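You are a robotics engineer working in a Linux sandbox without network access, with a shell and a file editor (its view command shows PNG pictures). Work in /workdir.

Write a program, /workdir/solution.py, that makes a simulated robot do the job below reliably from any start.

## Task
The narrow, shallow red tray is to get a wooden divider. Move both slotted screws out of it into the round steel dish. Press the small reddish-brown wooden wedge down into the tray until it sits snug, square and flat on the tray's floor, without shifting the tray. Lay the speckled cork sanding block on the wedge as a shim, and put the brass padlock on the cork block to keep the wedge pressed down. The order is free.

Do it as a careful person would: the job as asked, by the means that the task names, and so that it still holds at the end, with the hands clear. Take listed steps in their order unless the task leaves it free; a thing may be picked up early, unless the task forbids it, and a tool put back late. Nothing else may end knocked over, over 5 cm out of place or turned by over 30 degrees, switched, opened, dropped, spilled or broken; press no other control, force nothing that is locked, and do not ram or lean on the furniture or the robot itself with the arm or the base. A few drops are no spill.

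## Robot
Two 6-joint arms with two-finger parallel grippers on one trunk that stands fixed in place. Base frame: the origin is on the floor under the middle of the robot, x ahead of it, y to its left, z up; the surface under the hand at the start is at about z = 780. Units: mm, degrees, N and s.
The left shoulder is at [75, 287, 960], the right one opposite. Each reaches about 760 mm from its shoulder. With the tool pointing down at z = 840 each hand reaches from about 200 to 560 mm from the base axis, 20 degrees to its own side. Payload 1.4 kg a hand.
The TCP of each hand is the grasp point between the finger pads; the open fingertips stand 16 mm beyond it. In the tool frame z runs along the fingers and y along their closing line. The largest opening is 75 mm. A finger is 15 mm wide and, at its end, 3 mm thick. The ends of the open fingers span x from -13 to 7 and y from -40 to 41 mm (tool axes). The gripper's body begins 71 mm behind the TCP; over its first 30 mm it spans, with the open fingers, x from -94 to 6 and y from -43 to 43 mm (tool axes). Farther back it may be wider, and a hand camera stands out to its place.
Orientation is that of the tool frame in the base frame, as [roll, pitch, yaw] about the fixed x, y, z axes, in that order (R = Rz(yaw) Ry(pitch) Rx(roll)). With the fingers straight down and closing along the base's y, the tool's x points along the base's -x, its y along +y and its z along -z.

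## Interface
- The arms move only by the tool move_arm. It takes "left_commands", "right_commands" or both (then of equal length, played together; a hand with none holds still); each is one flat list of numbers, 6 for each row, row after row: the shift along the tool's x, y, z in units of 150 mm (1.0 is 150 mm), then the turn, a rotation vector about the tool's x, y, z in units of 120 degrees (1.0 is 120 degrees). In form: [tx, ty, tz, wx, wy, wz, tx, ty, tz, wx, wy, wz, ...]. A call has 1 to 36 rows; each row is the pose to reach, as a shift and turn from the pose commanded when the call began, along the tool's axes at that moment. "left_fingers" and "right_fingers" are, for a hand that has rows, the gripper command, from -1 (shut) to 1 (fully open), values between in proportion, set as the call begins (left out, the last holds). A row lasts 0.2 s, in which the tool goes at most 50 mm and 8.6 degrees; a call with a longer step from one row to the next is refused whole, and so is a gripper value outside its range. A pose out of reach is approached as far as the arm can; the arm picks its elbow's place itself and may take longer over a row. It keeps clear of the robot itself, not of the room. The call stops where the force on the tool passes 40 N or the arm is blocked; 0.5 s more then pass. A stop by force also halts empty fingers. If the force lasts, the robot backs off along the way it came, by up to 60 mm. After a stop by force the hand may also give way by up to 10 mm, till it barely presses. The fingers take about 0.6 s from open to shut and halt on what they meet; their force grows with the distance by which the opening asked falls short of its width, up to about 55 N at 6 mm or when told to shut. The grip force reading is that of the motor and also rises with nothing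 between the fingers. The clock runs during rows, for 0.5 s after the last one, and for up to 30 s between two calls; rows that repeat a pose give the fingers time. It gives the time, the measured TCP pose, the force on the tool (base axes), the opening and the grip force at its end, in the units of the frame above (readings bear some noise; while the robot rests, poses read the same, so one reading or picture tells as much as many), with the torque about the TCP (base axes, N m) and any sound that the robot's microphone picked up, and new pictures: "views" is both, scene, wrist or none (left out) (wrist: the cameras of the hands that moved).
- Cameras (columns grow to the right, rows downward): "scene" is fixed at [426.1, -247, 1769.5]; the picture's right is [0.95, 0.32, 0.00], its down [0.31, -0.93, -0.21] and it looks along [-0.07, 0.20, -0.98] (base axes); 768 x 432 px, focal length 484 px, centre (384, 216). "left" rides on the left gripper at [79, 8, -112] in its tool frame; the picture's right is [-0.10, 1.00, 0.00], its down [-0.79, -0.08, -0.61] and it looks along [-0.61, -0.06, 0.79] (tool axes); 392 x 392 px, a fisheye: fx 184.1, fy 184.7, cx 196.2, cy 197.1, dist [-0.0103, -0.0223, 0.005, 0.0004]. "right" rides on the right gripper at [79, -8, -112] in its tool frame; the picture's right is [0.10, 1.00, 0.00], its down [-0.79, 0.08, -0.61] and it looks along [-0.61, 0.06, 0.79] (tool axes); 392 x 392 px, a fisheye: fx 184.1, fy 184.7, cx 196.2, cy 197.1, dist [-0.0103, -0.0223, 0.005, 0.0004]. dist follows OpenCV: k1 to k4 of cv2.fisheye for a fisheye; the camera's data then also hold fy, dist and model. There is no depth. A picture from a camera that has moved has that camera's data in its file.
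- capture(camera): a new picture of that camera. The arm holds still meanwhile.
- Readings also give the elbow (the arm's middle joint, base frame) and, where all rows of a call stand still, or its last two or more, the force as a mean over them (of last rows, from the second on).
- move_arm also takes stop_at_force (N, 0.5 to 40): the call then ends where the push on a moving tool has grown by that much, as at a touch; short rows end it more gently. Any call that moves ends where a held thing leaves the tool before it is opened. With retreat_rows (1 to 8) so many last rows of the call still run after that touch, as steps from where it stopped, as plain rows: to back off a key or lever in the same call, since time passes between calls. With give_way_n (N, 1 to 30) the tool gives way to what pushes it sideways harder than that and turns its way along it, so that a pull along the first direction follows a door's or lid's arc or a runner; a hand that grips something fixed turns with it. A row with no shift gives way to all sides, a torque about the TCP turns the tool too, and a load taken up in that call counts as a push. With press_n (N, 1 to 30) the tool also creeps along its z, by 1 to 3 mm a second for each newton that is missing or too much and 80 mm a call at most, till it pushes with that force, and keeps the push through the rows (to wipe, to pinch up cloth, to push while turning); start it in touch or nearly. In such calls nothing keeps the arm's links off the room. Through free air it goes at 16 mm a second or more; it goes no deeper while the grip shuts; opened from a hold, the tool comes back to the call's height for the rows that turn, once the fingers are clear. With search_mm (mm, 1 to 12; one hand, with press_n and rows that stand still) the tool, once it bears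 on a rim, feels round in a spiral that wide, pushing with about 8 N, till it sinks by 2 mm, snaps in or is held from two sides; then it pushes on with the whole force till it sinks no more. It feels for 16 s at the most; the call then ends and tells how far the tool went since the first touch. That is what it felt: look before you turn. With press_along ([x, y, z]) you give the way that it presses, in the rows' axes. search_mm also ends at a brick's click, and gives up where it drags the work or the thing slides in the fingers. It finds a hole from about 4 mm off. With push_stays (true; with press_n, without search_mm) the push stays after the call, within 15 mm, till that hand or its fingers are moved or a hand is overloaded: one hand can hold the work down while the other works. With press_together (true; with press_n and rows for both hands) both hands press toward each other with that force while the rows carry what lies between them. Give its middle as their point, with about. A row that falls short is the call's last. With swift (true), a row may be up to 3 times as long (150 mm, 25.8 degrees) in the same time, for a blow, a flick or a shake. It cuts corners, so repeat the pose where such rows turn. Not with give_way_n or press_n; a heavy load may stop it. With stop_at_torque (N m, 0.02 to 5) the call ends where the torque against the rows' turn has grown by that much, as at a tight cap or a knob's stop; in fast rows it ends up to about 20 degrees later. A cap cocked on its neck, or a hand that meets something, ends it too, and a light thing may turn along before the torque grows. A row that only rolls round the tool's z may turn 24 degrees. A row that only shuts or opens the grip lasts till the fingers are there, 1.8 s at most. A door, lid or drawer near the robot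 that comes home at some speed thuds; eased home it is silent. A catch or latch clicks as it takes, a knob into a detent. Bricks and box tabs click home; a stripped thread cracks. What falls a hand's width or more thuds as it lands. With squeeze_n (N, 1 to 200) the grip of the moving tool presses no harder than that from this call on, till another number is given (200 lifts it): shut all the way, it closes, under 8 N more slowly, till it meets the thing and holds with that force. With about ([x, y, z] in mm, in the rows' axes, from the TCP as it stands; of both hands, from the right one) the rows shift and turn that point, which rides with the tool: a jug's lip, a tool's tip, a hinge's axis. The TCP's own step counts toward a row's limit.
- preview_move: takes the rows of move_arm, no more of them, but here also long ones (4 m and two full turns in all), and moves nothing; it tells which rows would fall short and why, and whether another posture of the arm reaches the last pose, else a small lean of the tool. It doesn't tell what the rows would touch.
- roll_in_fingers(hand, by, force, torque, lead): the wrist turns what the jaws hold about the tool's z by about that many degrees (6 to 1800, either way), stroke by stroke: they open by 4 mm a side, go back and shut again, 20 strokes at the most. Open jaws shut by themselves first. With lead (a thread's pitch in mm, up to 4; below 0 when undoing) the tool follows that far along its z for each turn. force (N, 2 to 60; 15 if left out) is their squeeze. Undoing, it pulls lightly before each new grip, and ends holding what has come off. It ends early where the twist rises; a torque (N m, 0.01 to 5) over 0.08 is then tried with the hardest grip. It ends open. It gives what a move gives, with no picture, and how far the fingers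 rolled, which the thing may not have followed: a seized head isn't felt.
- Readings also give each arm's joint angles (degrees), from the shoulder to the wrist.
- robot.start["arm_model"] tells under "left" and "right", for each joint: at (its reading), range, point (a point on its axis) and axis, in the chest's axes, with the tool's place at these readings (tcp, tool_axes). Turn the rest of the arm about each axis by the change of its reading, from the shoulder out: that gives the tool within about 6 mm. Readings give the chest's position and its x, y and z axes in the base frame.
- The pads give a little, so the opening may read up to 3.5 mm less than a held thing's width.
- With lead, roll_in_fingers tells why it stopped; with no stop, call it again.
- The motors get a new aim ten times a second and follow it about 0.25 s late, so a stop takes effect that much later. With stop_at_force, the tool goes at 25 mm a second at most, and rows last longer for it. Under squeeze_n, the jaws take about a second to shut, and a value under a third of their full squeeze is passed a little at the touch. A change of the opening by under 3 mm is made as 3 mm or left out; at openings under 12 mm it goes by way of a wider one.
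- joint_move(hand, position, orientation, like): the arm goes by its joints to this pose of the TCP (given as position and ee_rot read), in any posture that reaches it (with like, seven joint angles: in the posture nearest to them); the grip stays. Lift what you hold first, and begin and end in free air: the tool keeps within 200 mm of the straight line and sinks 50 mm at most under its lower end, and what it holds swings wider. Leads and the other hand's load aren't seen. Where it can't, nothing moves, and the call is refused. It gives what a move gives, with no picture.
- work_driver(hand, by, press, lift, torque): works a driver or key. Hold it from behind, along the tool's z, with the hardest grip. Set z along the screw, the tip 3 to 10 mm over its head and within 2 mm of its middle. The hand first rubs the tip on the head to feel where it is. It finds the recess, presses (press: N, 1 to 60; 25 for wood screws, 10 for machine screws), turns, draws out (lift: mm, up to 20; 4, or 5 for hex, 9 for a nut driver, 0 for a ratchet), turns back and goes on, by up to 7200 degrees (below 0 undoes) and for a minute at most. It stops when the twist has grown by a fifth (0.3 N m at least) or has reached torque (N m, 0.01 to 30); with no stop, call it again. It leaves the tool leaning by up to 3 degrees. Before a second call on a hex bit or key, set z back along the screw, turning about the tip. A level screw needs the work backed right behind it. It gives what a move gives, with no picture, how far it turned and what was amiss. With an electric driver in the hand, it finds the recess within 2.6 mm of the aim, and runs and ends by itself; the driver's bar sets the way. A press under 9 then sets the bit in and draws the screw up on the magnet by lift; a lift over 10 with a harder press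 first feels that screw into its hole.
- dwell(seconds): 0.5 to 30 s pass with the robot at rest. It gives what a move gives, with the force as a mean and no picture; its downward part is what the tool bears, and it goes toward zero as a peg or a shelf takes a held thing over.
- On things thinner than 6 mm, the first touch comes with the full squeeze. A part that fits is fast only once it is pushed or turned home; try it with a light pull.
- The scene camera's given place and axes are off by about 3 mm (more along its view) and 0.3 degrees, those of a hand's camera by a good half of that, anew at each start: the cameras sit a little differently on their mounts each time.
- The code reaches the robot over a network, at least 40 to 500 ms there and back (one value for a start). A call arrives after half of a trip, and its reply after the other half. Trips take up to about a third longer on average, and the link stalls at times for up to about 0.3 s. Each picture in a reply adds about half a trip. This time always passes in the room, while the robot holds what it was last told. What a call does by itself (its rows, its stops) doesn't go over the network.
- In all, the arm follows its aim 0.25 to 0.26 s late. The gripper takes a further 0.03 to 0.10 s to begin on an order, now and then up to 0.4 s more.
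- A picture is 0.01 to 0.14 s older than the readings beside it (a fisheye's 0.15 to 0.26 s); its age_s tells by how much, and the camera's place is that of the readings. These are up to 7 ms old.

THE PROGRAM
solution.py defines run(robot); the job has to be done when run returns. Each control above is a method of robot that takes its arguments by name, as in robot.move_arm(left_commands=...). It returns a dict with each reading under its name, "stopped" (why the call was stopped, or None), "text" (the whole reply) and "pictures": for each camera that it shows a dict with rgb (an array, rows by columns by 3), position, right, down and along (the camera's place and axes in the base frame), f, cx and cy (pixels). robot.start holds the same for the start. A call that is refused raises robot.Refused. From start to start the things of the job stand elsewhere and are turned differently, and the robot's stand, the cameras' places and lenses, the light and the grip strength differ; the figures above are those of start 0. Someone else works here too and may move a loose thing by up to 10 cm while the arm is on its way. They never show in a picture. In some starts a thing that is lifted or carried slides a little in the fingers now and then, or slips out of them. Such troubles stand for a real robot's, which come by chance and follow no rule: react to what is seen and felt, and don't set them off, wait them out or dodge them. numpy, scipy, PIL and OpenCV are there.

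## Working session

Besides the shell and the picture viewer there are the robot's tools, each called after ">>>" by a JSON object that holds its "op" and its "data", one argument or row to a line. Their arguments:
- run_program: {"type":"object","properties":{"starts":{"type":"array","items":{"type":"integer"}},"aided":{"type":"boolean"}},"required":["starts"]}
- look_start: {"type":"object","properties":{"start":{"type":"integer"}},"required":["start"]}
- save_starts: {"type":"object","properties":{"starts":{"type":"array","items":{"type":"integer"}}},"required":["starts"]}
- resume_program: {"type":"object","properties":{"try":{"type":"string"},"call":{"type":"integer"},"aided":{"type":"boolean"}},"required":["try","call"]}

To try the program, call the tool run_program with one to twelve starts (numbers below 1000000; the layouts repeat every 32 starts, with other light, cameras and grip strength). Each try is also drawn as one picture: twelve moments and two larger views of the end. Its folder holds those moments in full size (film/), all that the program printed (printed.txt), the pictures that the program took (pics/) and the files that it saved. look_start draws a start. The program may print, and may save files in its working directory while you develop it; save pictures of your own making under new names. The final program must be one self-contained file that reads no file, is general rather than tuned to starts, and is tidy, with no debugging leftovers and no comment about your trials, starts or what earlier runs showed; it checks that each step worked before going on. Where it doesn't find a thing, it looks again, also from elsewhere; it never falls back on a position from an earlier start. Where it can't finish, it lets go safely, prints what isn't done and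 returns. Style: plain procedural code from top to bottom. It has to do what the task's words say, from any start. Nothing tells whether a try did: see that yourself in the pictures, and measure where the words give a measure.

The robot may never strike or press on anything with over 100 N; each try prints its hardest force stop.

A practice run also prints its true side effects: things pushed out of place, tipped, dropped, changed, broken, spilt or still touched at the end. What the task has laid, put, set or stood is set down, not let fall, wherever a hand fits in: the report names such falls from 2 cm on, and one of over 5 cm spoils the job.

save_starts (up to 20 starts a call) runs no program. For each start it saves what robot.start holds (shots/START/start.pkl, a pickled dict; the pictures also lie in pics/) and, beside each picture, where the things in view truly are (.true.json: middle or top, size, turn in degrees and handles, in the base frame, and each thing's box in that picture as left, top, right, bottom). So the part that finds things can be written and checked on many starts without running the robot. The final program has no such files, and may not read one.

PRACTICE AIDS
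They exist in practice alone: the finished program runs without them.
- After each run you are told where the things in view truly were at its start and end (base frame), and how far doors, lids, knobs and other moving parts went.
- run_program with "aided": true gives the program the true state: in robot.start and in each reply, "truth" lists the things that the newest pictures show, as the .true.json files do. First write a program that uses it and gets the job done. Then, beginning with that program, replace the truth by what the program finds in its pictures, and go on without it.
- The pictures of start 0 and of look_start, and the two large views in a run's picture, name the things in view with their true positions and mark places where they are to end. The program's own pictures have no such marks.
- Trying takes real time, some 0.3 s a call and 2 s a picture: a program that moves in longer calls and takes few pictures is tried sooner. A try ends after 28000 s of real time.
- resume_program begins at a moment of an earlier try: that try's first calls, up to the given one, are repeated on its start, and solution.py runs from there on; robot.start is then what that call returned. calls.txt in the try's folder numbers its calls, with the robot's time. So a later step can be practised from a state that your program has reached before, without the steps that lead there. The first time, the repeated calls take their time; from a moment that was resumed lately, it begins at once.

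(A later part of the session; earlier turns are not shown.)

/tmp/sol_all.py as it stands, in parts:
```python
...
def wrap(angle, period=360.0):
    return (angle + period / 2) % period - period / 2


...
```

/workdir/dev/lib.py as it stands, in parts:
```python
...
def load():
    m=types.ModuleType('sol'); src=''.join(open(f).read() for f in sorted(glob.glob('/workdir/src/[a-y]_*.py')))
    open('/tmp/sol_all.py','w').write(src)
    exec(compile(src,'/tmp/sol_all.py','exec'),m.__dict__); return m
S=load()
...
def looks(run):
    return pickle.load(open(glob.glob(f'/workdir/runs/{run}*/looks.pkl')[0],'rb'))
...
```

>>> {"op": "run_program", "data": {
  "starts": [9,12,13,14,16,17,18,19],
  "aided": true
}}

```text
start 9: the program ran to its end; ended at 298 s after 95 calls; force stops 0; side effects: none; picture: runs/014_start9/film.png
truly, at the start (base frame, mm): steel dish middle [530.0, 148.0, 790.0], turned 10.0 degrees; wood offcut middle [387.0, -79.0, 789.0], turned 73.0 degrees; screw tray top [502.0, -58.0, 784.0], turned -18.0 degrees; sanding block middle [402.0, -198.0, 795.0], turned -125.0 degrees; padlock middle [415.0, 121.0, 787.0], turned 65.0 degrees; stay nut middle [516.0, 164.0, 788.0], turned 35.0 degrees; stay nut middle [523.0, 128.0, 788.0], turned 60.0 degrees; red screw tray middle [502.0, -58.0, 786.0], turned -18.0 degrees; stay nut middle [551.0, 151.0, 788.0], turned 10.0 degrees; middle bench drawer middle [440.0, 110.0, 650.0], slid to 0.0 (shut 0.0, open 328.0); hardwood block middle [640.0, -335.0, 805.0], turned -177.0 degrees; right bench drawer middle [440.0, -384.0, 650.0], slid to 0.0 (shut 0.0, open 328.0)
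truly, at the end (base frame, mm): steel dish middle [530.0, 148.0, 790.0], turned 10.0 degrees; wood offcut middle [505.0, -63.0, 793.0], turned 76.0 degrees; screw tray top [509.0, -59.0, 784.0], turned -18.0 degrees; sanding block middle [504.0, -64.0, 817.0], turned 163.0 degrees; padlock middle [500.0, -58.0, 839.0], turned 70.0 degrees; right bench drawer middle [440.0, -384.0, 650.0], slid to 0.0 (shut 0.0, open 328.0); punch middle [660.0, -435.0, 791.0], turned -3.0 degrees; left bench drawer middle [441.0, 603.0, 650.0], slid to 0.0 (shut 0.0, open 328.0); stay nut middle [516.0, 164.0, 788.0], turned 35.0 degrees; hardwood block middle [640.0, -335.0, 805.0], turned -177.0 degrees; stay nut middle [523.0, 128.0, 788.0], turned 60.0 degrees; stay nut middle [551.0, 151.0, 788.0], turned 10.0 degrees
truly, parts that move: middle bench drawer slides from 0 (shut) to 328 (open) mm: 0 at the start, 0 to 0 on the way, 0 at the end; right bench drawer slides from 0 (shut) to 328 (open) mm: 0 at the start, 0 to 0 on the way, 0 at the end; left bench drawer slides from 0 (shut) to 328 (open) mm: 0 at the start, 0 to 0 on the way, 0 at the end; near latch rod of the blue locker door slides from 0 (shut) to 16 (open) mm: 0 at the start, 0 to 0 on the way, 0 at the end; latch spindle of the blue locker door turns from 0 (shut) to 60 (open) degrees: 0 at the start, 0 to 0 on the way, 0 at the end
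screws 2 pressed True [np.True_, True, True]
calls 95 t 297.2

start 12: the program ran to its end; ended at 423 s after 163 calls; force stops 11, the hardest at 40 N; side effects: none; picture: runs/014_start12/film.png
truly, at the start (base frame, mm): slotted screw middle [551.0, -42.0, 791.0], turned -75.0 degrees; steel dish middle [519.0, 175.0, 790.0], turned 105.0 degrees; slotted screw middle [562.0, -85.0, 791.0], turned -75.0 degrees; wood offcut middle [450.0, -101.0, 789.0], turned -165.0 degrees; screw tray top [556.0, -61.0, 784.0], turned -75.0 degrees; sanding block middle [444.0, -307.0, 795.0], turned -174.0 degrees; padlock middle [396.0, 45.0, 787.0], turned -82.0 degrees; stay nut middle [504.0, 160.0, 788.0], turned 130.0 degrees; stay nut middle [514.0, 195.0, 788.0], turned 105.0 degrees; stay nut middle [539.0, 169.0, 788.0], turned 155.0 degrees; red screw tray middle [556.0, -61.0, 786.0], turned -75.0 degrees; middle bench drawer middle [490.0, 10.0, 650.0], slid to 0.0 (shut 0.0, open 328.0)
truly, at the end (base frame, mm): steel dish middle [519.0, 175.0, 790.0], turned 105.0 degrees; wood offcut middle [567.0, -57.0, 793.0], turned -165.0 degrees; screw tray top [566.0, -57.0, 784.0], turned -73.0 degrees; sanding block middle [573.0, -57.0, 817.0], turned -163.0 degrees; padlock middle [583.0, -50.0, 839.0], turned -73.0 degrees; stay nut middle [514.0, 195.0, 788.0], turned 105.0 degrees; right bench drawer middle [490.0, -484.0, 650.0], slid to 0.0 (shut 0.0, open 328.0); left bench drawer middle [491.0, 503.0, 650.0], slid to 0.0 (shut 0.0, open 328.0); stay nut middle [504.0, 160.0, 788.0], turned 130.0 degrees; stay nut middle [539.0, 169.0, 788.0], turned 155.0 degrees
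truly, parts that move: middle bench drawer slides from 0 (shut) to 328 (open) mm: 0 at the start, 0 to 0 on the way, 0 at the end; left bench drawer slides from 0 (shut) to 328 (open) mm: 0 at the start, 0 to 0 on the way, 0 at the end; right bench drawer slides from 0 (shut) to 328 (open) mm: 0 at the start, 0 to 0 on the way, 0 at the end; near latch rod of the blue locker door slides from 0 (shut) to 16 (open) mm: 0 at the start, 0 to 0 on the way, 0 at the end; latch spindle of the blue locker door turns from 0 (shut) to 60 (open) degrees: 0 at the start, 0 to 0 on the way, 0 at the end
screws 2 pressed True [np.True_, True, True]
calls 163 t 423.0

start 13: the program ran to its end; ended at 371 s after 111 calls; force stops 0; side effects: none; picture: runs/014_start13/film.png
truly, at the start (base frame, mm): steel dish middle [634.0, 73.0, 790.0], turned 102.0 degrees; wood offcut middle [478.0, -167.0, 789.0], turned 63.0 degrees; screw tray top [600.0, -50.0, 784.0], turned 180.0 degrees; sanding block middle [601.0, -154.0, 795.0], turned -168.0 degrees; padlock middle [493.0, 164.0, 787.0], turned -7.0 degrees; red screw tray middle [600.0, -50.0, 786.0], turned 180.0 degrees; stay nut middle [619.0, 59.0, 788.0], turned 127.0 degrees; stay nut middle [630.0, 93.0, 788.0], turned 102.0 degrees; middle bench drawer middle [540.0, 60.0, 650.0], slid to 0.0 (shut 0.0, open 328.0); stay nut middle [654.0, 67.0, 788.0], turned 152.0 degrees
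truly, at the end (base frame, mm): steel dish middle [634.0, 73.0, 790.0], turned 102.0 degrees; wood offcut middle [602.0, -49.0, 793.0], turned 90.0 degrees; screw tray top [602.0, -49.0, 784.0], turned -180.0 degrees; sanding block middle [602.0, -49.0, 817.0], turned 179.0 degrees; padlock middle [607.0, -51.0, 839.0], turned -90.0 degrees; right bench drawer middle [540.0, -434.0, 650.0], slid to 0.0 (shut 0.0, open 328.0); left bench drawer middle [541.0, 553.0, 650.0], slid to 0.0 (shut 0.0, open 328.0)
truly, parts that move: middle bench drawer slides from 0 (shut) to 328 (open) mm: 0 at the start, 0 to 0 on the way, 0 at the end; right bench drawer slides from 0 (shut) to 328 (open) mm: 0 at the start, 0 to 0 on the way, 0 at the end; near latch rod of the blue locker door slides from 0 (shut) to 16 (open) mm: 0 at the start, 0 to 0 on the way, 0 at the end; latch spindle of the blue locker door turns from 0 (shut) to 60 (open) degrees: 0 at the start, 0 to 0 on the way, 0 at the end; left bench drawer slides from 0 (shut) to 328 (open) mm: 0 at the start, 0 to 0 on the way, 0 at the end
screws 2 pressed True [np.True_, True, True]
calls 111 t 370.4

start 14: the program ran to its end; ended at 381 s after 123 calls; force stops 0; side effects: none; picture: runs/014_start14/film.png
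truly, at the start (base frame, mm): slotted screw middle [521.0, -143.0, 791.0], turned 45.0 degrees; steel dish middle [535.0, 37.0, 790.0], turned 95.0 degrees; slotted screw middle [553.0, -112.0, 791.0], turned 45.0 degrees; wood offcut middle [352.0, -197.0, 789.0], turned -4.0 degrees; screw tray top [535.0, -129.0, 784.0], turned 45.0 degrees; sanding block middle [383.0, -312.0, 795.0], turned -59.0 degrees; padlock middle [325.0, 34.0, 787.0], turned 28.0 degrees; stay nut middle [518.0, 25.0, 788.0], turned 120.0 degrees; stay nut middle [533.0, 58.0, 788.0], turned 95.0 degrees; red screw tray middle [535.0, -129.0, 786.0], turned 45.0 degrees; stay nut middle [554.0, 28.0, 788.0], turned 145.0 degrees; middle bench drawer middle [440.0, 10.0, 650.0], slid to 0.0 (shut 0.0, open 328.0); hardwood block middle [640.0, -435.0, 805.0], turned -177.0 degrees; right bench drawer middle [440.0, -484.0, 650.0], slid to 0.0 (shut 0.0, open 328.0); punch middle [660.0, -535.0, 791.0], turned -3.0 degrees
truly, at the end (base frame, mm): slotted screw middle [536.0, 36.0, 791.0], turned 61.0 degrees; steel dish middle [535.0, 37.0, 790.0], turned 95.0 degrees; slotted screw middle [517.0, 10.0, 787.0], turned -16.0 degrees; wood offcut middle [534.0, -130.0, 793.0], turned -45.0 degrees; screw tray top [535.0, -130.0, 784.0], turned 45.0 degrees; sanding block middle [535.0, -129.0, 817.0], turned 45.0 degrees; padlock middle [539.0, -124.0, 839.0], turned -44.0 degrees; right bench drawer middle [440.0, -484.0, 650.0], slid to 0.0 (shut 0.0, open 328.0); left bench drawer middle [441.0, 503.0, 650.0], slid to 0.0 (shut 0.0, open 328.0); hardwood block middle [640.0, -435.0, 805.0], turned -177.0 degrees; punch middle [660.0, -535.0, 791.0], turned -3.0 degrees
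truly, parts that move: middle bench drawer slides from 0 (shut) to 328 (open) mm: 0 at the start, 0 to 0 on the way, 0 at the end; right bench drawer slides from 0 (shut) to 328 (open) mm: 0 at the start, 0 to 0 on the way, 0 at the end; left bench drawer slides from 0 (shut) to 328 (open) mm: 0 at the start, 0 to 0 on the way, 0 at the end; near latch rod of the blue locker door slides from 0 (shut) to 16 (open) mm: 0 at the start, 0 to 0 on the way, 0 at the end; latch spindle of the blue locker door turns from 0 (shut) to 60 (open) degrees: 0 at the start, 0 to 0 on the way, 0 at the end
screws 2 pressed True [np.True_, True, True]
calls 123 t 380.2

start 16: the program ran to its end; ended at 478 s after 154 calls; force stops 0; side effects: none; picture: runs/014_start16/film.png
truly, at the start (base frame, mm): steel dish middle [582.0, 231.0, 790.0], turned 66.0 degrees; wood offcut middle [440.0, -94.0, 789.0], turned 59.0 degrees; screw tray top [500.0, 80.0, 784.0], turned 172.0 degrees; sanding block middle [633.0, -116.0, 795.0], turned 46.0 degrees; padlock middle [443.0, 298.0, 787.0], turned 50.0 degrees; red screw tray middle [500.0, 80.0, 786.0], turned 172.0 degrees; stay nut middle [561.0, 229.0, 788.0], turned 91.0 degrees; stay nut middle [595.0, 214.0, 788.0], turned 116.0 degrees; stay nut middle [591.0, 250.0, 788.0], turned 66.0 degrees; middle bench drawer middle [540.0, 160.0, 650.0], slid to 0.0 (shut 0.0, open 328.0)
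truly, at the end (base frame, mm): steel dish middle [582.0, 231.0, 790.0], turned 66.0 degrees; wood offcut middle [501.0, 88.0, 793.0], turned 83.0 degrees; screw tray top [501.0, 85.0, 784.0], turned 172.0 degrees; sanding block middle [501.0, 89.0, 817.0], turned 36.0 degrees; padlock middle [490.0, 91.0, 839.0], turned 81.0 degrees; stay nut middle [561.0, 229.0, 788.0], turned 91.0 degrees; stay nut middle [591.0, 250.0, 788.0], turned 66.0 degrees; right bench drawer middle [540.0, -333.0, 650.0], slid to 0.0 (shut 0.0, open 328.0)
truly, parts that move: middle bench drawer slides from 0 (shut) to 328 (open) mm: 0 at the start, 0 to 0 on the way, 0 at the end; near latch rod of the blue locker door slides from 0 (shut) to 16 (open) mm: 0 at the start, 0 to 0 on the way, 0 at the end; latch spindle of the blue locker door turns from 0 (shut) to 60 (open) degrees: 0 at the start, 0 to 0 on the way, 0 at the end; right bench drawer slides from 0 (shut) to 328 (open) mm: 0 at the start, 0 to 0 on the way, 0 at the end; left bench drawer slides from 0 (shut) to 328 (open) mm: 0 at the start, 0 to 0 on the way, 0 at the end
screws 2 pressed True [np.True_, True, True]
calls 154 t 477.2

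start 17: the program ran to its end; ended at 240 s after 83 calls; force stops 0; side effects: none; picture: runs/014_start17/film.png
truly, at the start (base frame, mm): steel dish middle [478.0, 116.0, 790.0], turned -11.0 degrees; wood offcut middle [386.0, -235.0, 789.0], turned -4.0 degrees; screw tray top [487.0, -43.0, 784.0], turned -36.0 degrees; sanding block middle [454.0, -331.0, 795.0], turned 17.0 degrees; padlock middle [366.0, -38.0, 787.0], turned -85.0 degrees; red screw tray middle [487.0, -43.0, 786.0], turned -36.0 degrees; left bench drawer middle [441.0, 503.0, 650.0], slid to 0.0 (shut 0.0, open 328.0); stay nut middle [471.0, 136.0, 788.0], turned 14.0 degrees; stay nut middle [465.0, 100.0, 788.0], turned 39.0 degrees; stay nut middle [499.0, 112.0, 788.0], turned -11.0 degrees; hardwood block middle [640.0, -435.0, 805.0], turned -177.0 degrees; right bench drawer middle [440.0, -484.0, 650.0], slid to 0.0 (shut 0.0, open 328.0); middle bench drawer middle [440.0, 10.0, 650.0], slid to 0.0 (shut 0.0, open 328.0)
truly, at the end (base frame, mm): steel dish middle [478.0, 116.0, 790.0], turned -11.0 degrees; wood offcut middle [490.0, -44.0, 793.0], turned 55.0 degrees; screw tray top [487.0, -43.0, 784.0], turned -36.0 degrees; sanding block middle [489.0, -42.0, 817.0], turned 53.0 degrees; padlock middle [496.0, -33.0, 839.0], turned -36.0 degrees; right bench drawer middle [440.0, -484.0, 650.0], slid to 0.0 (shut 0.0, open 328.0); left bench drawer middle [441.0, 503.0, 650.0], slid to 0.0 (shut 0.0, open 328.0); hardwood block middle [640.0, -435.0, 805.0], turned -177.0 degrees; punch middle [660.0, -535.0, 791.0], turned -3.0 degrees; stay nut middle [471.0, 136.0, 788.0], turned 14.0 degrees; stay nut middle [465.0, 100.0, 788.0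], turned 39.0 degrees; stay nut middle [499.0, 112.0, 788.0], turned -11.0 degrees
truly, parts that move: left bench drawer slides from 0 (shut) to 328 (open) mm: 0 at the start, 0 to 0 on the way, 0 at the end; right bench drawer slides from 0 (shut) to 328 (open) mm: 0 at the start, 0 to 0 on the way, 0 at the end; middle bench drawer slides from 0 (shut) to 328 (open) mm: 0 at the start, 0 to 0 on the way, 0 at the end; near latch rod of the blue locker door slides from 0 (shut) to 16 (open) mm: 0 at the start, 0 to 0 on the way, 0 at the end; latch spindle of the blue locker door turns from 0 (shut) to 60 (open) degrees: 0 at the start, 0 to 0 on the way, 0 at the end
screws 2 pressed True [np.True_, True, True]
calls 83 t 239.6

start 18: the program ran to its end; ended at 316 s after 106 calls; force stops 0; side effects: none; picture: runs/014_start18/film.png
truly, at the start (base frame, mm): slotted screw middle [622.0, 30.0, 791.0], turned -156.0 degrees; steel dish middle [568.0, 170.0, 790.0], turned 9.0 degrees; slotted screw middle [581.0, 12.0, 791.0], turned -156.0 degrees; wood offcut middle [413.0, -80.0, 789.0], turned -77.0 degrees; screw tray top [604.0, 22.0, 784.0], turned -156.0 degrees; sanding block middle [577.0, -178.0, 795.0], turned 76.0 degrees; padlock middle [415.0, 137.0, 787.0], turned 137.0 degrees; red screw tray middle [604.0, 22.0, 786.0], turned -156.0 degrees; stay nut middle [561.0, 150.0, 788.0], turned 59.0 degrees; stay nut middle [555.0, 186.0, 788.0], turned 34.0 degrees; stay nut middle [589.0, 173.0, 788.0], turned 9.0 degrees
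truly, at the end (base frame, mm): slotted screw middle [572.0, 170.0, 787.0], turned -126.0 degrees; steel dish middle [568.0, 170.0, 790.0], turned 9.0 degrees; slotted screw middle [536.0, 171.0, 791.0], turned -141.0 degrees; wood offcut middle [603.0, 21.0, 793.0], turned -65.0 degrees; screw tray top [605.0, 22.0, 784.0], turned -156.0 degrees; sanding block middle [607.0, 24.0, 817.0], turned 24.0 degrees; padlock middle [589.0, 30.0, 839.0], turned 70.0 degrees; stay nut middle [555.0, 186.0, 788.0], turned 34.0 degrees; right bench drawer middle [540.0, -334.0, 650.0], slid to 0.0 (shut 0.0, open 328.0); narrow cupboard door middle [355.0, -808.0, 748.0], turned to 86.0 degrees (shut 0.0, open 88.0)
truly, parts that move: narrow cupboard door turns from 0 (shut) to 88 (open) degrees: 86 at the start, 86 to 86 on the way, 86 at the end; middle bench drawer slides from 0 (shut) to 328 (open) mm: 0 at the start, 0 to 0 on the way, 0 at the end; near latch rod of the blue locker door slides from 0 (shut) to 16 (open) mm: 0 at the start, 0 to 0 on the way, 0 at the end; right bench drawer slides from 0 (shut) to 328 (open) mm: 0 at the start, 0 to 0 on the way, 0 at the end; latch spindle of the blue locker door turns from 0 (shut) to 60 (open) degrees: 0 at the start, 0 to 0 on the way, 0 at the end
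screws 2 pressed True [np.True_, True, True]
calls 106 t 315.4

start 19: the program ran to its end; ended at 287 s after 93 calls; force stops 0; side effects: none; picture: runs/014_start19/film.png
truly, at the start (base frame, mm): slotted screw middle [489.0, -131.0, 791.0], turned -79.0 degrees; steel dish middle [513.0, 24.0, 790.0], turned 151.0 degrees; wood offcut middle [350.0, -69.0, 789.0], turned -48.0 degrees; screw tray top [493.0, -150.0, 784.0], turned -79.0 degrees; sanding block middle [478.0, -307.0, 795.0], turned -70.0 degrees; padlock middle [373.0, 74.0, 787.0], turned 100.0 degrees; red screw tray middle [493.0, -150.0, 786.0], turned -79.0 degrees; stay nut middle [495.0, 34.0, 788.0], turned 151.0 degrees; stay nut middle [513.0, 3.0, 788.0], turned 176.0 degrees; stay nut middle [531.0, 35.0, 788.0], turned -159.0 degrees; middle bench drawer middle [440.0, 60.0, 650.0], slid to 0.0 (shut 0.0, open 328.0)
truly, at the end (base frame, mm): slotted screw middle [496.0, 5.0, 791.0], turned -63.0 degrees; steel dish middle [513.0, 24.0, 790.0], turned 151.0 degrees; wood offcut middle [492.0, -152.0, 793.0], turned 8.0 degrees; screw tray top [493.0, -151.0, 784.0], turned -79.0 degrees; sanding block middle [493.0, -152.0, 817.0], turned 10.0 degrees; padlock middle [493.0, -158.0, 839.0], turned -170.0 degrees; right bench drawer middle [440.0, -434.0, 650.0], slid to 0.0 (shut 0.0, open 328.0); left bench drawer middle [441.0, 553.0, 650.0], slid to 0.0 (shut 0.0, open 328.0); punch middle [660.0, -485.0, 791.0], turned -3.0 degrees; red screw tray middle [493.0, -151.0, 786.0], turned -79.0 degrees; hardwood block middle [640.0, -385.0, 805.0], turned -177.0 degrees
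truly, parts that move: middle bench drawer slides from 0 (shut) to 328 (open) mm: 0 at the start, 0 to 0 on the way, 0 at the end; left bench drawer slides from 0 (shut) to 328 (open) mm: 0 at the start, 0 to 0 on the way, 0 at the end; right bench drawer slides from 0 (shut) to 328 (open) mm: 0 at the start, 0 to 0 on the way, 0 at the end; near latch rod of the blue locker door slides from 0 (shut) to 16 (open) mm: 0 at the start, 0 to 0 on the way, 0 at the end
screws 2 pressed True [np.True_, True, True]
calls 93 t 286.4
```

```bash
cd /workdir/dev; ./sm 014; cat > t_tray.py <<'EOF'
from lib import *
import os
# when did the true tray move?
for d in sorted(glob.glob(f'/workdir/runs/{sys.argv[1]}_start*'),key=lambda d:int(d.split('start')[1])):
    last=None; out=[]; first=None
    for e in pickle.load(open(d+'/looks.pkl','rb')):
        t=[t for t in e['truth'] or [] if t['name'] in('red screw tray',)]
        if not t: continue
        p=np.r_[t[0]['centre'][:2],t[0]['yaw']]
        if first is None: first=p
        if last is not None and abs(S.wrap(p-last[1])).max()>=1: out.append(f"{last[0]}-{e['n']}{(e['held'] or '')[:1]}:"+','.join(f'{v:.0f}' for v in S.wrap(p-last[1])))
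        last=(e['n'],p)
    print(d.split('start')[1],'total',S.wrap(last[1]-first),*out)
EOF
python t_tray.py 014; python t_tray.py 013
```

```text
12: scr scr STOP@43 STOP@47 wed STOP@83 STOP@85 STOP@87 STOP@89 STOP@91 STOP@93 STOP@95 STOP@97 STOP@99 STOP@101 wed wed cor pad 
13: scr [scr lost@29] (via) scr scr wed cor pad 
14: scr scr wed cor (via) cor wed cor pad 
16: scr scr wed cor (via) cor wed wed cor pad 
17: scr scr wed [cor moved@55] cor pad 
18: scr scr wed STOP@57 [cor dropped@60] cor STOP@82 [pad dropped@85] pad 
19: scr scr STOP@32 [wed dropped@35] wed cor STOP@73 [pad dropped@76] pad 
9: [scr lost@10] scr [scr lost@26] scr wed cor pad 
9 total [ 7. -1.  0.] 29-30:0,-1,0 30-32s:2,1,0 47-48w:3,-1,0 48-49w:1,0,0 50-51w:1,0,0
12 total [10.  4.  2.] 42-44w:3,1,0 46-47w:0,-1,0 82-84w:2,2,0 89-91w:2,1,0 97-99w:2,1,1 101-104w:1,0,1 125-129:-1,0,0 156-157p:1,0,0
13 total [2. 1. 0.] 10-11:0,-1,0 12-14s:0,1,0 35-36:1,0,0 36-38s:0,1,0 74-78:1,0,0
14 total [ 0. -1.  0.] 79-81w:0,-1,0
16 total [1. 5. 0.] 36-38:0,2,0 42-46:1,0,0 54-55c:-1,0,0 62-63c:1,0,0 94-96:0,3,0
17 total [0. 0. 0.]
18 total [1. 0. 0.] 46-50:1,0,0
19 total [ 0. -1.  0.] 87-88p:0,-1,0
4 total [ 1. -1.  0.] 63-67:1,-1,0
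5 total [0. 0. 0.]
6 total [0. 0. 0.]
7 total [0. 0. 0.]
8 total [0. 0. 0.]
9 total [0. 0. 0.]
10 total [0. 0. 0.]
11 total [1. 0. 0.] 45-49:1,0,0
```

```bash
cd /workdir && ls && wc -l src/*.py dev/*.py && cat src/a_geom.py
```

```text
__pycache__
dev
pics
runs
shots
solution.py
src
start0
   139 src/a_geom.py
   377 src/b_see.py
   133 src/c_arm.py
    49 src/d_hand.py
   179 src/e_map.py
   196 src/f_plan.py
    92 src/g_move.py
   155 src/h_find.py
   162 src/i_hand.py
    99 src/j_job.py
    30 dev/common.py
    32 dev/kin.py
    38 dev/lib.py
    14 dev/t_clut.py
    12 dev/t_cmd.py
    11 dev/t_crop.py
    36 dev/t_err.py
    22 dev/t_fing.py
    20 dev/t_fric.py
    24 dev/t_fric2.py
    18 dev/t_hand.py
    17 dev/t_k.py
    13 dev/t_lag.py
    12 dev/t_like.py
     8 dev/t_m2.py
    30 dev/t_model.py
    44 dev/t_model2.py
    37 dev/t_mount.py
    10 dev/t_mount2.py
    13 dev/t_over.py
    12 dev/t_pics.py
    22 dev/t_plan.py
    11 dev/t_pos.py
    23 dev/t_scene.py
    23 dev/t_scr.py
    29 dev/t_scr2.py
    20 dev/t_scr3.py
    15 dev/t_screwlook.py
    18 dev/t_set.py
    11 dev/t_show.py
    21 dev/t_spk.py
    13 dev/t_tray.py
    18 dev/t_wrist.py
    27 dev/x_fric.py
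    25 dev/x_pos.py
    28 dev/x_press.py
    22 dev/x_touch.py
    55 dev/x_trace.py
  2415 total
import itertools

import cv2
import numpy as np
from scipy.spatial.transform import Rotation

# Units are mm and degrees. A pose is a 4 x 4 matrix in the base frame.
BENCH = 780.0
UP = np.array([0.0, 0.0, 1.0])


# ---------------------------------------------------------------- geometry

def turn(vector):
    return cv2.Rodrigues(np.radians(np.asarray(vector, float)))[0]


def turn_of(matrix):
    return Rotation.from_matrix(matrix).as_rotvec(degrees=True)


def pose(position=(0, 0, 0), yaw=0.0, axes=None):
    result = np.eye(4)
    result[:3, :3] = turn(UP * yaw) if axes is None else axes
    result[:3, 3] = position
    return result


def yaw_of(frame):
    return np.degrees(np.arctan2(frame[1, 0] - frame[0, 1], frame[0, 0] + frame[1, 1]))


def wrap(angle, period=360.0):
    return (angle + period / 2) % period - period / 2


def carry(frame, points):
    return np.asarray(points, float) @ frame[:3, :3].T + frame[:3, 3]


def nudged(frame, change):
    """The pose shifted by change[:3] and turned about its own origin by change[3:]."""
    return pose(frame[:3, 3] + change[:3], axes=turn(change[3:]) @ frame[:3, :3])


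def lifted(frame, height):
    return pose(frame[:3, 3] + UP * height, axes=frame[:3, :3])


def tilt_of(frame):
    return np.degrees(np.arccos(np.clip(frame[2, 2], -1, 1)))


def apart(frame, other):
    """The level distance between two poses."""
    return np.linalg.norm(frame[:2, 3] - other[:2, 3])


def change_between(old, new):
    return np.r_[new[:3, 3] - old[:3, 3], turn_of(new[:3, :3] @ old[:3, :3].T)]


def unit(vectors):
    return vectors / np.maximum(np.linalg.norm(vectors, axis=-1, keepdims=True), 1e-9)


# ---------------------------------------------------------------- shapes of the things

def rectangle(length, width, x=0.0, y=0.0):
    return np.array([[-1, -1], [1, -1], [1, 1], [-1, 1]]) * [length / 2, width / 2] + [x, y]


def circle(radius, count=24):
    angles = np.arange(count) * 2 * np.pi / count
    return radius * np.c_[np.cos(angles), np.sin(angles)]


def level(outline, z):
    return np.c_[outline, np.full(len(outline), float(z))]


def solid(outline, low, high):
    """A convex prism as the half spaces normal . point <= offset."""
    along = unit(np.roll(outline, -1, 0) - outline)
    sides = np.c_[along[:, 1], -along[:, 0], np.zeros(len(outline))]
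    return np.vstack([sides, UP, -UP]), np.r_[(sides[:, :2] * outline).sum(1), high, -low]


def edge_pieces(start, end, face, other_face, crease, step, trim=1.0):
    """An edge cut in pieces: middle, half length, both faces' normals, and whether it shows inside the outline."""
    length = np.linalg.norm(end - start)
    count = max(1, int(round((length - 2 * trim) / step)))
    half = (end - start) / length * (length - 2 * trim) / count / 2
    first = start + (end - start) / length * trim
    return [np.r_[first + half * (2 * i + 1), half, face, other_face, crease] for i in range(count)]


def prism(outline, height, step, rounding=0.0, creases=False, blur=0.7):
    """A shape with upright sides. Blur is by how many pixels a piece of its edges may be misjudged."""
    sides, trim = solid(outline, 0, 0)[0][:-2], 1 + rounding
    top, foot = level(outline, height / 2), level(outline, -height / 2)
    edges = []
    for i in range(len(outline)):
        j = (i + 1) % len(outline)
        edges += edge_pieces(top[i], top[j], sides[i], UP, creases, step, trim)
        edges += edge_pieces(foot[i], foot[j], sides[i], -UP, creases, step, trim)
        edges += edge_pieces(foot[j], top[j], sides[i], sides[j], creases, step, trim)
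    return {"outline": outline, "height": height, "edges": np.array(edges), "corners": np.vstack([top, foot]),
            "solids": [solid(outline, -height / 2, height / 2)], "rounding": rounding, "blur": blur}


def make_shapes():
    tray = prism(rectangle(130, 70), 12, 8, rounding=1.0)
    tray["solids"] = [solid(rectangle(130, 70), -6, -2)]
    for wall in (rectangle(130, 3, 0, 33.5), rectangle(130, 3, 0, -33.5),
                 rectangle(3, 70, 63.5, 0), rectangle(3, 70, -63.5, 0)):
        tray["solids"].append(solid(wall, -6, 6))

    dish = prism(circle(55), 20, 14)
    rim = dish["edges"][dish["edges"][:, 11] > 0.5]
    rim[:, 6:9], rim[:, 9:12] = UP + 0.01 * rim[:, 6:9], 0.01 * rim[:, 6:9] - UP
    dish.update(edges=rim, corners=level(circle(55), 10))

    wedge = prism(np.array([[-29, -22.5], [21, -11.5], [29, 17.5], [-17, 22.5]]), 18, 6, creases=True)

    cork = prism(rectangle(110, 62), 30, 11, rounding=4.0, blur=1.3)

    padlock = prism(rectangle(40, 35), 15, 6, rounding=2.5, blur=0.9)
    bow = np.radians(np.arange(0, 181, 30))
    padlock["shackle"] = level(np.vstack([[[12, 21], [12, 26], [-12, 21], [-12, 26]],
                                          np.c_[12 * np.cos(bow), 30 + 12 * np.sin(bow)]]), 0)
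    padlock["solids"].append(solid(rectangle(32, 28, 0, 31), -4, 4))

    screw = prism(circle(5, 6), 13, 6)
    screw["rings"] = [level(circle(radius, 12), z) for radius, z in ((5, 6.5), (2, 3), (2, -6.5))]
    return {"tray": tray, "dish": dish, "wedge": wedge, "cork": cork, "padlock": padlock, "screw": screw}


SHAPES = make_shapes()
```

```bash
cd /workdir && cat src/c_arm.py src/d_hand.py
```

```text
# ---------------------------------------------------------------- the arms

SHOULDER_OUT, UPPER_ARM, FOREARM, WRIST_LINK = 20.0, 264.0, 252.2, 73.7
WRIST_TO_TCP = np.array([44.0, 0.0, 166.5])
BACKLASH = 0.16
STIFFNESS = np.radians([80, 80, 80, 10, 10, 10])  # N m for each degree by which a joint trails its aim


def joints_for(arm, frames):
    """Joint angles for tool poses (azimuth, shoulder, elbow, pitch, swing, roll) and the reach to spare."""
    frames = np.asarray(frames).reshape(-1, 4, 4)
    wrist = frames[:, :3, 3] - frames[:, :3, :3] @ WRIST_TO_TCP - arm["base"]
    azimuth = np.arctan2(wrist[:, 1], wrist[:, 0])
    local = Rotation.from_rotvec(-azimuth[:, None] * UP) * Rotation.from_matrix(frames[:, :3, :3])
    pitch, swing, roll = local.as_euler("YXZ").T
    pitch = pitch % (2 * np.pi)
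    out = np.hypot(wrist[:, 0], wrist[:, 1]) - SHOULDER_OUT - WRIST_LINK * np.sin(pitch)
    rise = wrist[:, 2] - WRIST_LINK * np.cos(pitch)
    span = np.hypot(out, rise)
    elbow = np.arccos(np.clip((span ** 2 - UPPER_ARM ** 2 - FOREARM ** 2) / (2 * UPPER_ARM * FOREARM), -1, 1))
    shoulder = np.arctan2(out, rise) - np.arctan2(FOREARM * np.sin(elbow), UPPER_ARM + FOREARM * np.cos(elbow))
    joints = np.degrees(np.c_[azimuth, shoulder, elbow, pitch - shoulder - elbow, swing, roll])
    spare = np.min([UPPER_ARM + FOREARM - span, 3 * (101 - joints[:, 3]), 3 * (joints[:, 3] + 74),
                    2 * (116 - abs(joints[:, 5])), 2 * (155 - joints[:, 2])], 0)
    return joints, spare


def links_at(arm, joints):
    """The tool's pose at these joint angles, each joint's axis, and a point on it."""
    axes, point, spins, points = np.eye(3), arm["base"], [], []
    links = ([SHOULDER_OUT, 0, 0], UP * UPPER_ARM, UP * FOREARM, UP * WRIST_LINK, np.zeros(3), WRIST_TO_TCP)
    for angle, index, link in zip(joints, (2, 1, 1, 1, 0, 2), links):
        spins.append(axes[:, index])
        points.append(point)
        axes = axes @ turn(np.eye(3)[index] * angle)
        point = point + axes @ link
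    return pose(point, axes=axes), np.array(spins), np.array(points)


def tool_at(arm, joints):
    return links_at(arm, joints)[0]


def slopes_at(arm, joints):
    """How the tool shifts and turns for a degree of each joint."""
    tool, spins, points = links_at(arm, joints)
    return np.c_[np.radians(np.cross(spins, tool[:3, 3] - points)), spins].T


def tool_pose(position, heading, lean):
    """Fingers down, the camera behind them as seen along heading, and the tips leaning that way by lean."""
    return pose(position, axes=turn(UP * heading) @ turn([0, 180 - lean, 0]))


def play_at(joints):
    """How far each joint trails its aim. The shoulder's friction grows with its load."""
    return np.array([0.15 + BACKLASH, 0.45 + 0.5 * np.sin(np.radians(max(joints[1], 0))), 0.3, 0.22, 0.28, 0.27])


def note_readings(arm, reply, turned_at=None):
    """Takes the joints from a reply. The first joint's link trails its motor by the backlash."""
    hand = arm["hand"]
    axes = Rotation.from_euler("xyz", reply[hand + "_ee_rot"], degrees=True).as_matrix()
    joints = joints_for(arm, pose(reply[hand + "_position"], axes=axes))[0][0]
    link = arm.get("joints", joints)[0] if turned_at is None else turned_at
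    joints[0] = np.clip(link, joints[0] - BACKLASH, joints[0] + BACKLASH)
    arm.update(joints=joints, read=tool_at(arm, joints), gap=reply[hand + "_finger_gap"],
               force=np.array(reply.get(hand + "_mean force", reply[hand + "_wrist_force"])))


def new_arm(start, hand):
    base = np.array(start["arm_model"][hand]["point"][0]) * [1, 1, 0] + start["chest position"]
    arm = {"hand": hand, "base": base, "lag": np.zeros(6), "held": None}
    note_readings(arm, start)
    return arm


def send(robot, arm, aims, hold=2, fingers=None, **options):
    """Plays joint aims as rows, and keeps track of how far each joint's aim is ahead of it."""
    hand = arm["hand"]
    path = [arm["joints"] + arm["lag"]]
    for aim in aims:
        step = change_between(tool_at(arm, path[-1]), tool_at(arm, aim))
        parts = int(max(np.linalg.norm(step[:3]) / 40, np.linalg.norm(step[3:]) / 7)) + 1
        path += list(np.linspace(path[-1], aim, parts + 1)[1:])
    path += [path[-1]] * hold
    if fingers is not None:
        options[hand + "_fingers"] = float(np.clip(fingers / 37.5 - 1, -1, 1))
    done, reply = 0, {"stopped": None}
    while done < len(path) - 1 and not reply["stopped"]:
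        origin, rows = np.linalg.inv(tool_at(arm, path[done])), []
        for aim in path[done + 1:done + 33]:
            local = origin @ tool_at(arm, aim)
            rows += [*(local[:3, 3] / 150), *(turn_of(local[:3, :3]) / 120)]
        done += len(rows) // 6
        reply = robot.move_arm(**{hand + "_commands": [float(value) for value in rows]},
                               **{**options, "views": options.get("views", "none") if done == len(path) - 1 else "none"})
    far = [aim[0] for aim in path[1:] if abs(aim[0] - path[-1][0]) > 1]
    note_readings(arm, reply, far[-1] if far and not reply["stopped"] else None)
    arm["lag"] = np.zeros(6) if reply["stopped"] else path[-1] - arm["joints"]
    return reply


def follow(robot, arm, frames, touching=False, **options):
    """Takes the tool's reading through these poses, aiming each joint ahead by what its friction holds back."""
    path = joints_for(arm, frames)[0]
    now, way, aims = arm["joints"], np.zeros(6), []
    for joints in path:
        moving = abs(joints - now) > 0.06
        way, now = np.where(moving, np.sign(joints - now), way), np.where(moving, joints, now)
        aims.append(now + way * play_at(joints))
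    before = arm["joints"]
    reply = send(robot, arm, aims, **options)
    if not (reply["stopped"] or touching):
        # What the joints that slid trail beyond their friction is a drift of the aim, mostly a shift.
        slid = (way != 0) & ((abs(arm["joints"] - before) > 0.2) | (np.ptp(path, axis=0) > 1))
        to_joints = np.linalg.inv(slopes_at(arm, arm["joints"]))
        drift = to_joints @ np.diag([1.2, 1.2, 1.2, 0.1, 0.1, 0.1]) ** 2 @ to_joints.T
        play = way * play_at(arm["joints"])
        noise = drift[np.ix_(slid, slid)] + 0.2 ** 2 * np.eye(slid.sum())
        arm["lag"] -= drift[:, slid] @ np.linalg.solve(noise, (arm["lag"] - play)[slid])
        arm["lag"][slid] = np.clip(arm["lag"], play - 0.6, play + 0.6)[slid]
    return reply


def give_of(arm):
    """How far each joint's aim has to be ahead for a newton of push straight down, and the mm that the tool would
    sink by that in free air. Merely aiming the tool lower would let the soft wrist skid."""
    sinking = -slopes_at(arm, arm["joints"])[2]
    give = np.degrees(sinking) / 1000 / STIFFNESS
    return give, sinking @ give


# ---------------------------------------------------------------- the hands' cameras

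# Sections of a finger in the tool frame: z, x of its back edge, thickness.
FINGER = np.array([[16, -4.5, 3.2], [14, -5.6, 4.0], [10, -9.5, 4.5], [6, -12.7, 5.3], [2.5, -16.2, 5.9],
                   [-2.5, -19.5, 6.8], [-7, -22.1, 7.5], [-11, -24.7, 8.7], [-15, -26.9, 10.2], [-19.5, -29.9, 12.2],
                   [-24, -33.1, 14.0], [-28, -35.4, 15.8], [-36, -40, 19.1], [-44, -44.6, 22.5], [-56, -52, 26], [-71, -60, 27]])
FINGER_FRONT = 5.0


def finger_corners(gap, side):
    """For each section of one finger its corners: inner back, inner front, outer front, outer back."""
    z, back, thick = FINGER.T
    front, inner = np.full(len(z), FINGER_FRONT), np.full(len(z), gap / 2)
    return np.stack([np.c_[x, side * y, z] for x, y in
                     ((back, inner), (front, inner), (front, inner + thick), (back, inner + 0.3 * thick))], 1)


def open_fingers():
    edges = []
    for side in (1, -1):
        corners = finger_corners(75, side)
        for line in (corners[:12, 0], corners[:14, 2]):
            for start, end in zip(line, line[1:]):
                edges += edge_pieces(start, end, [1, 0, 0], [-1, 0, 0], False, 100, 0)
    return {"edges": np.array(edges), "corners": np.zeros((1, 3)), "solids": [], "rounding": 0.0, "blur": 0.5}


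SHAPES["fingers"] = open_fingers()


def camera_mount(picture, tool):
    """Where the camera sits on the tool, from the outline of the open fingers in its picture."""
    view = fit(make_view(picture), {"fingers": tool}, ["fingers"], spread([2, 2, 2, 0.2, 0.2, 0.2], np.zeros(6)),
               reaches=(4,) + FINE)["view"]
    return np.linalg.inv(tool) @ view["pose"]


def hand_view(picture, tool, mount, gap):
    """The view of a hand's camera, with the hand's own parts masked."""
    lens = lens_of(picture, mount)
    covered = np.zeros(np.shape(picture["rgb"])[:2], np.uint8)
    for side in (1, -1):
        pixels = project(lens, finger_corners(gap, side))
        for near, far in zip(pixels, pixels[1:]):
            cv2.fillConvexPoly(covered, cv2.convexHull(np.vstack([near, far]).round().astype(np.int32)), 1)
    covered[int(project(lens, [-5, 0, -58])[1]):] = 1
    return make_view(picture, tool @ mount, cv2.dilate(covered, np.ones((3, 3))) > 0)
```

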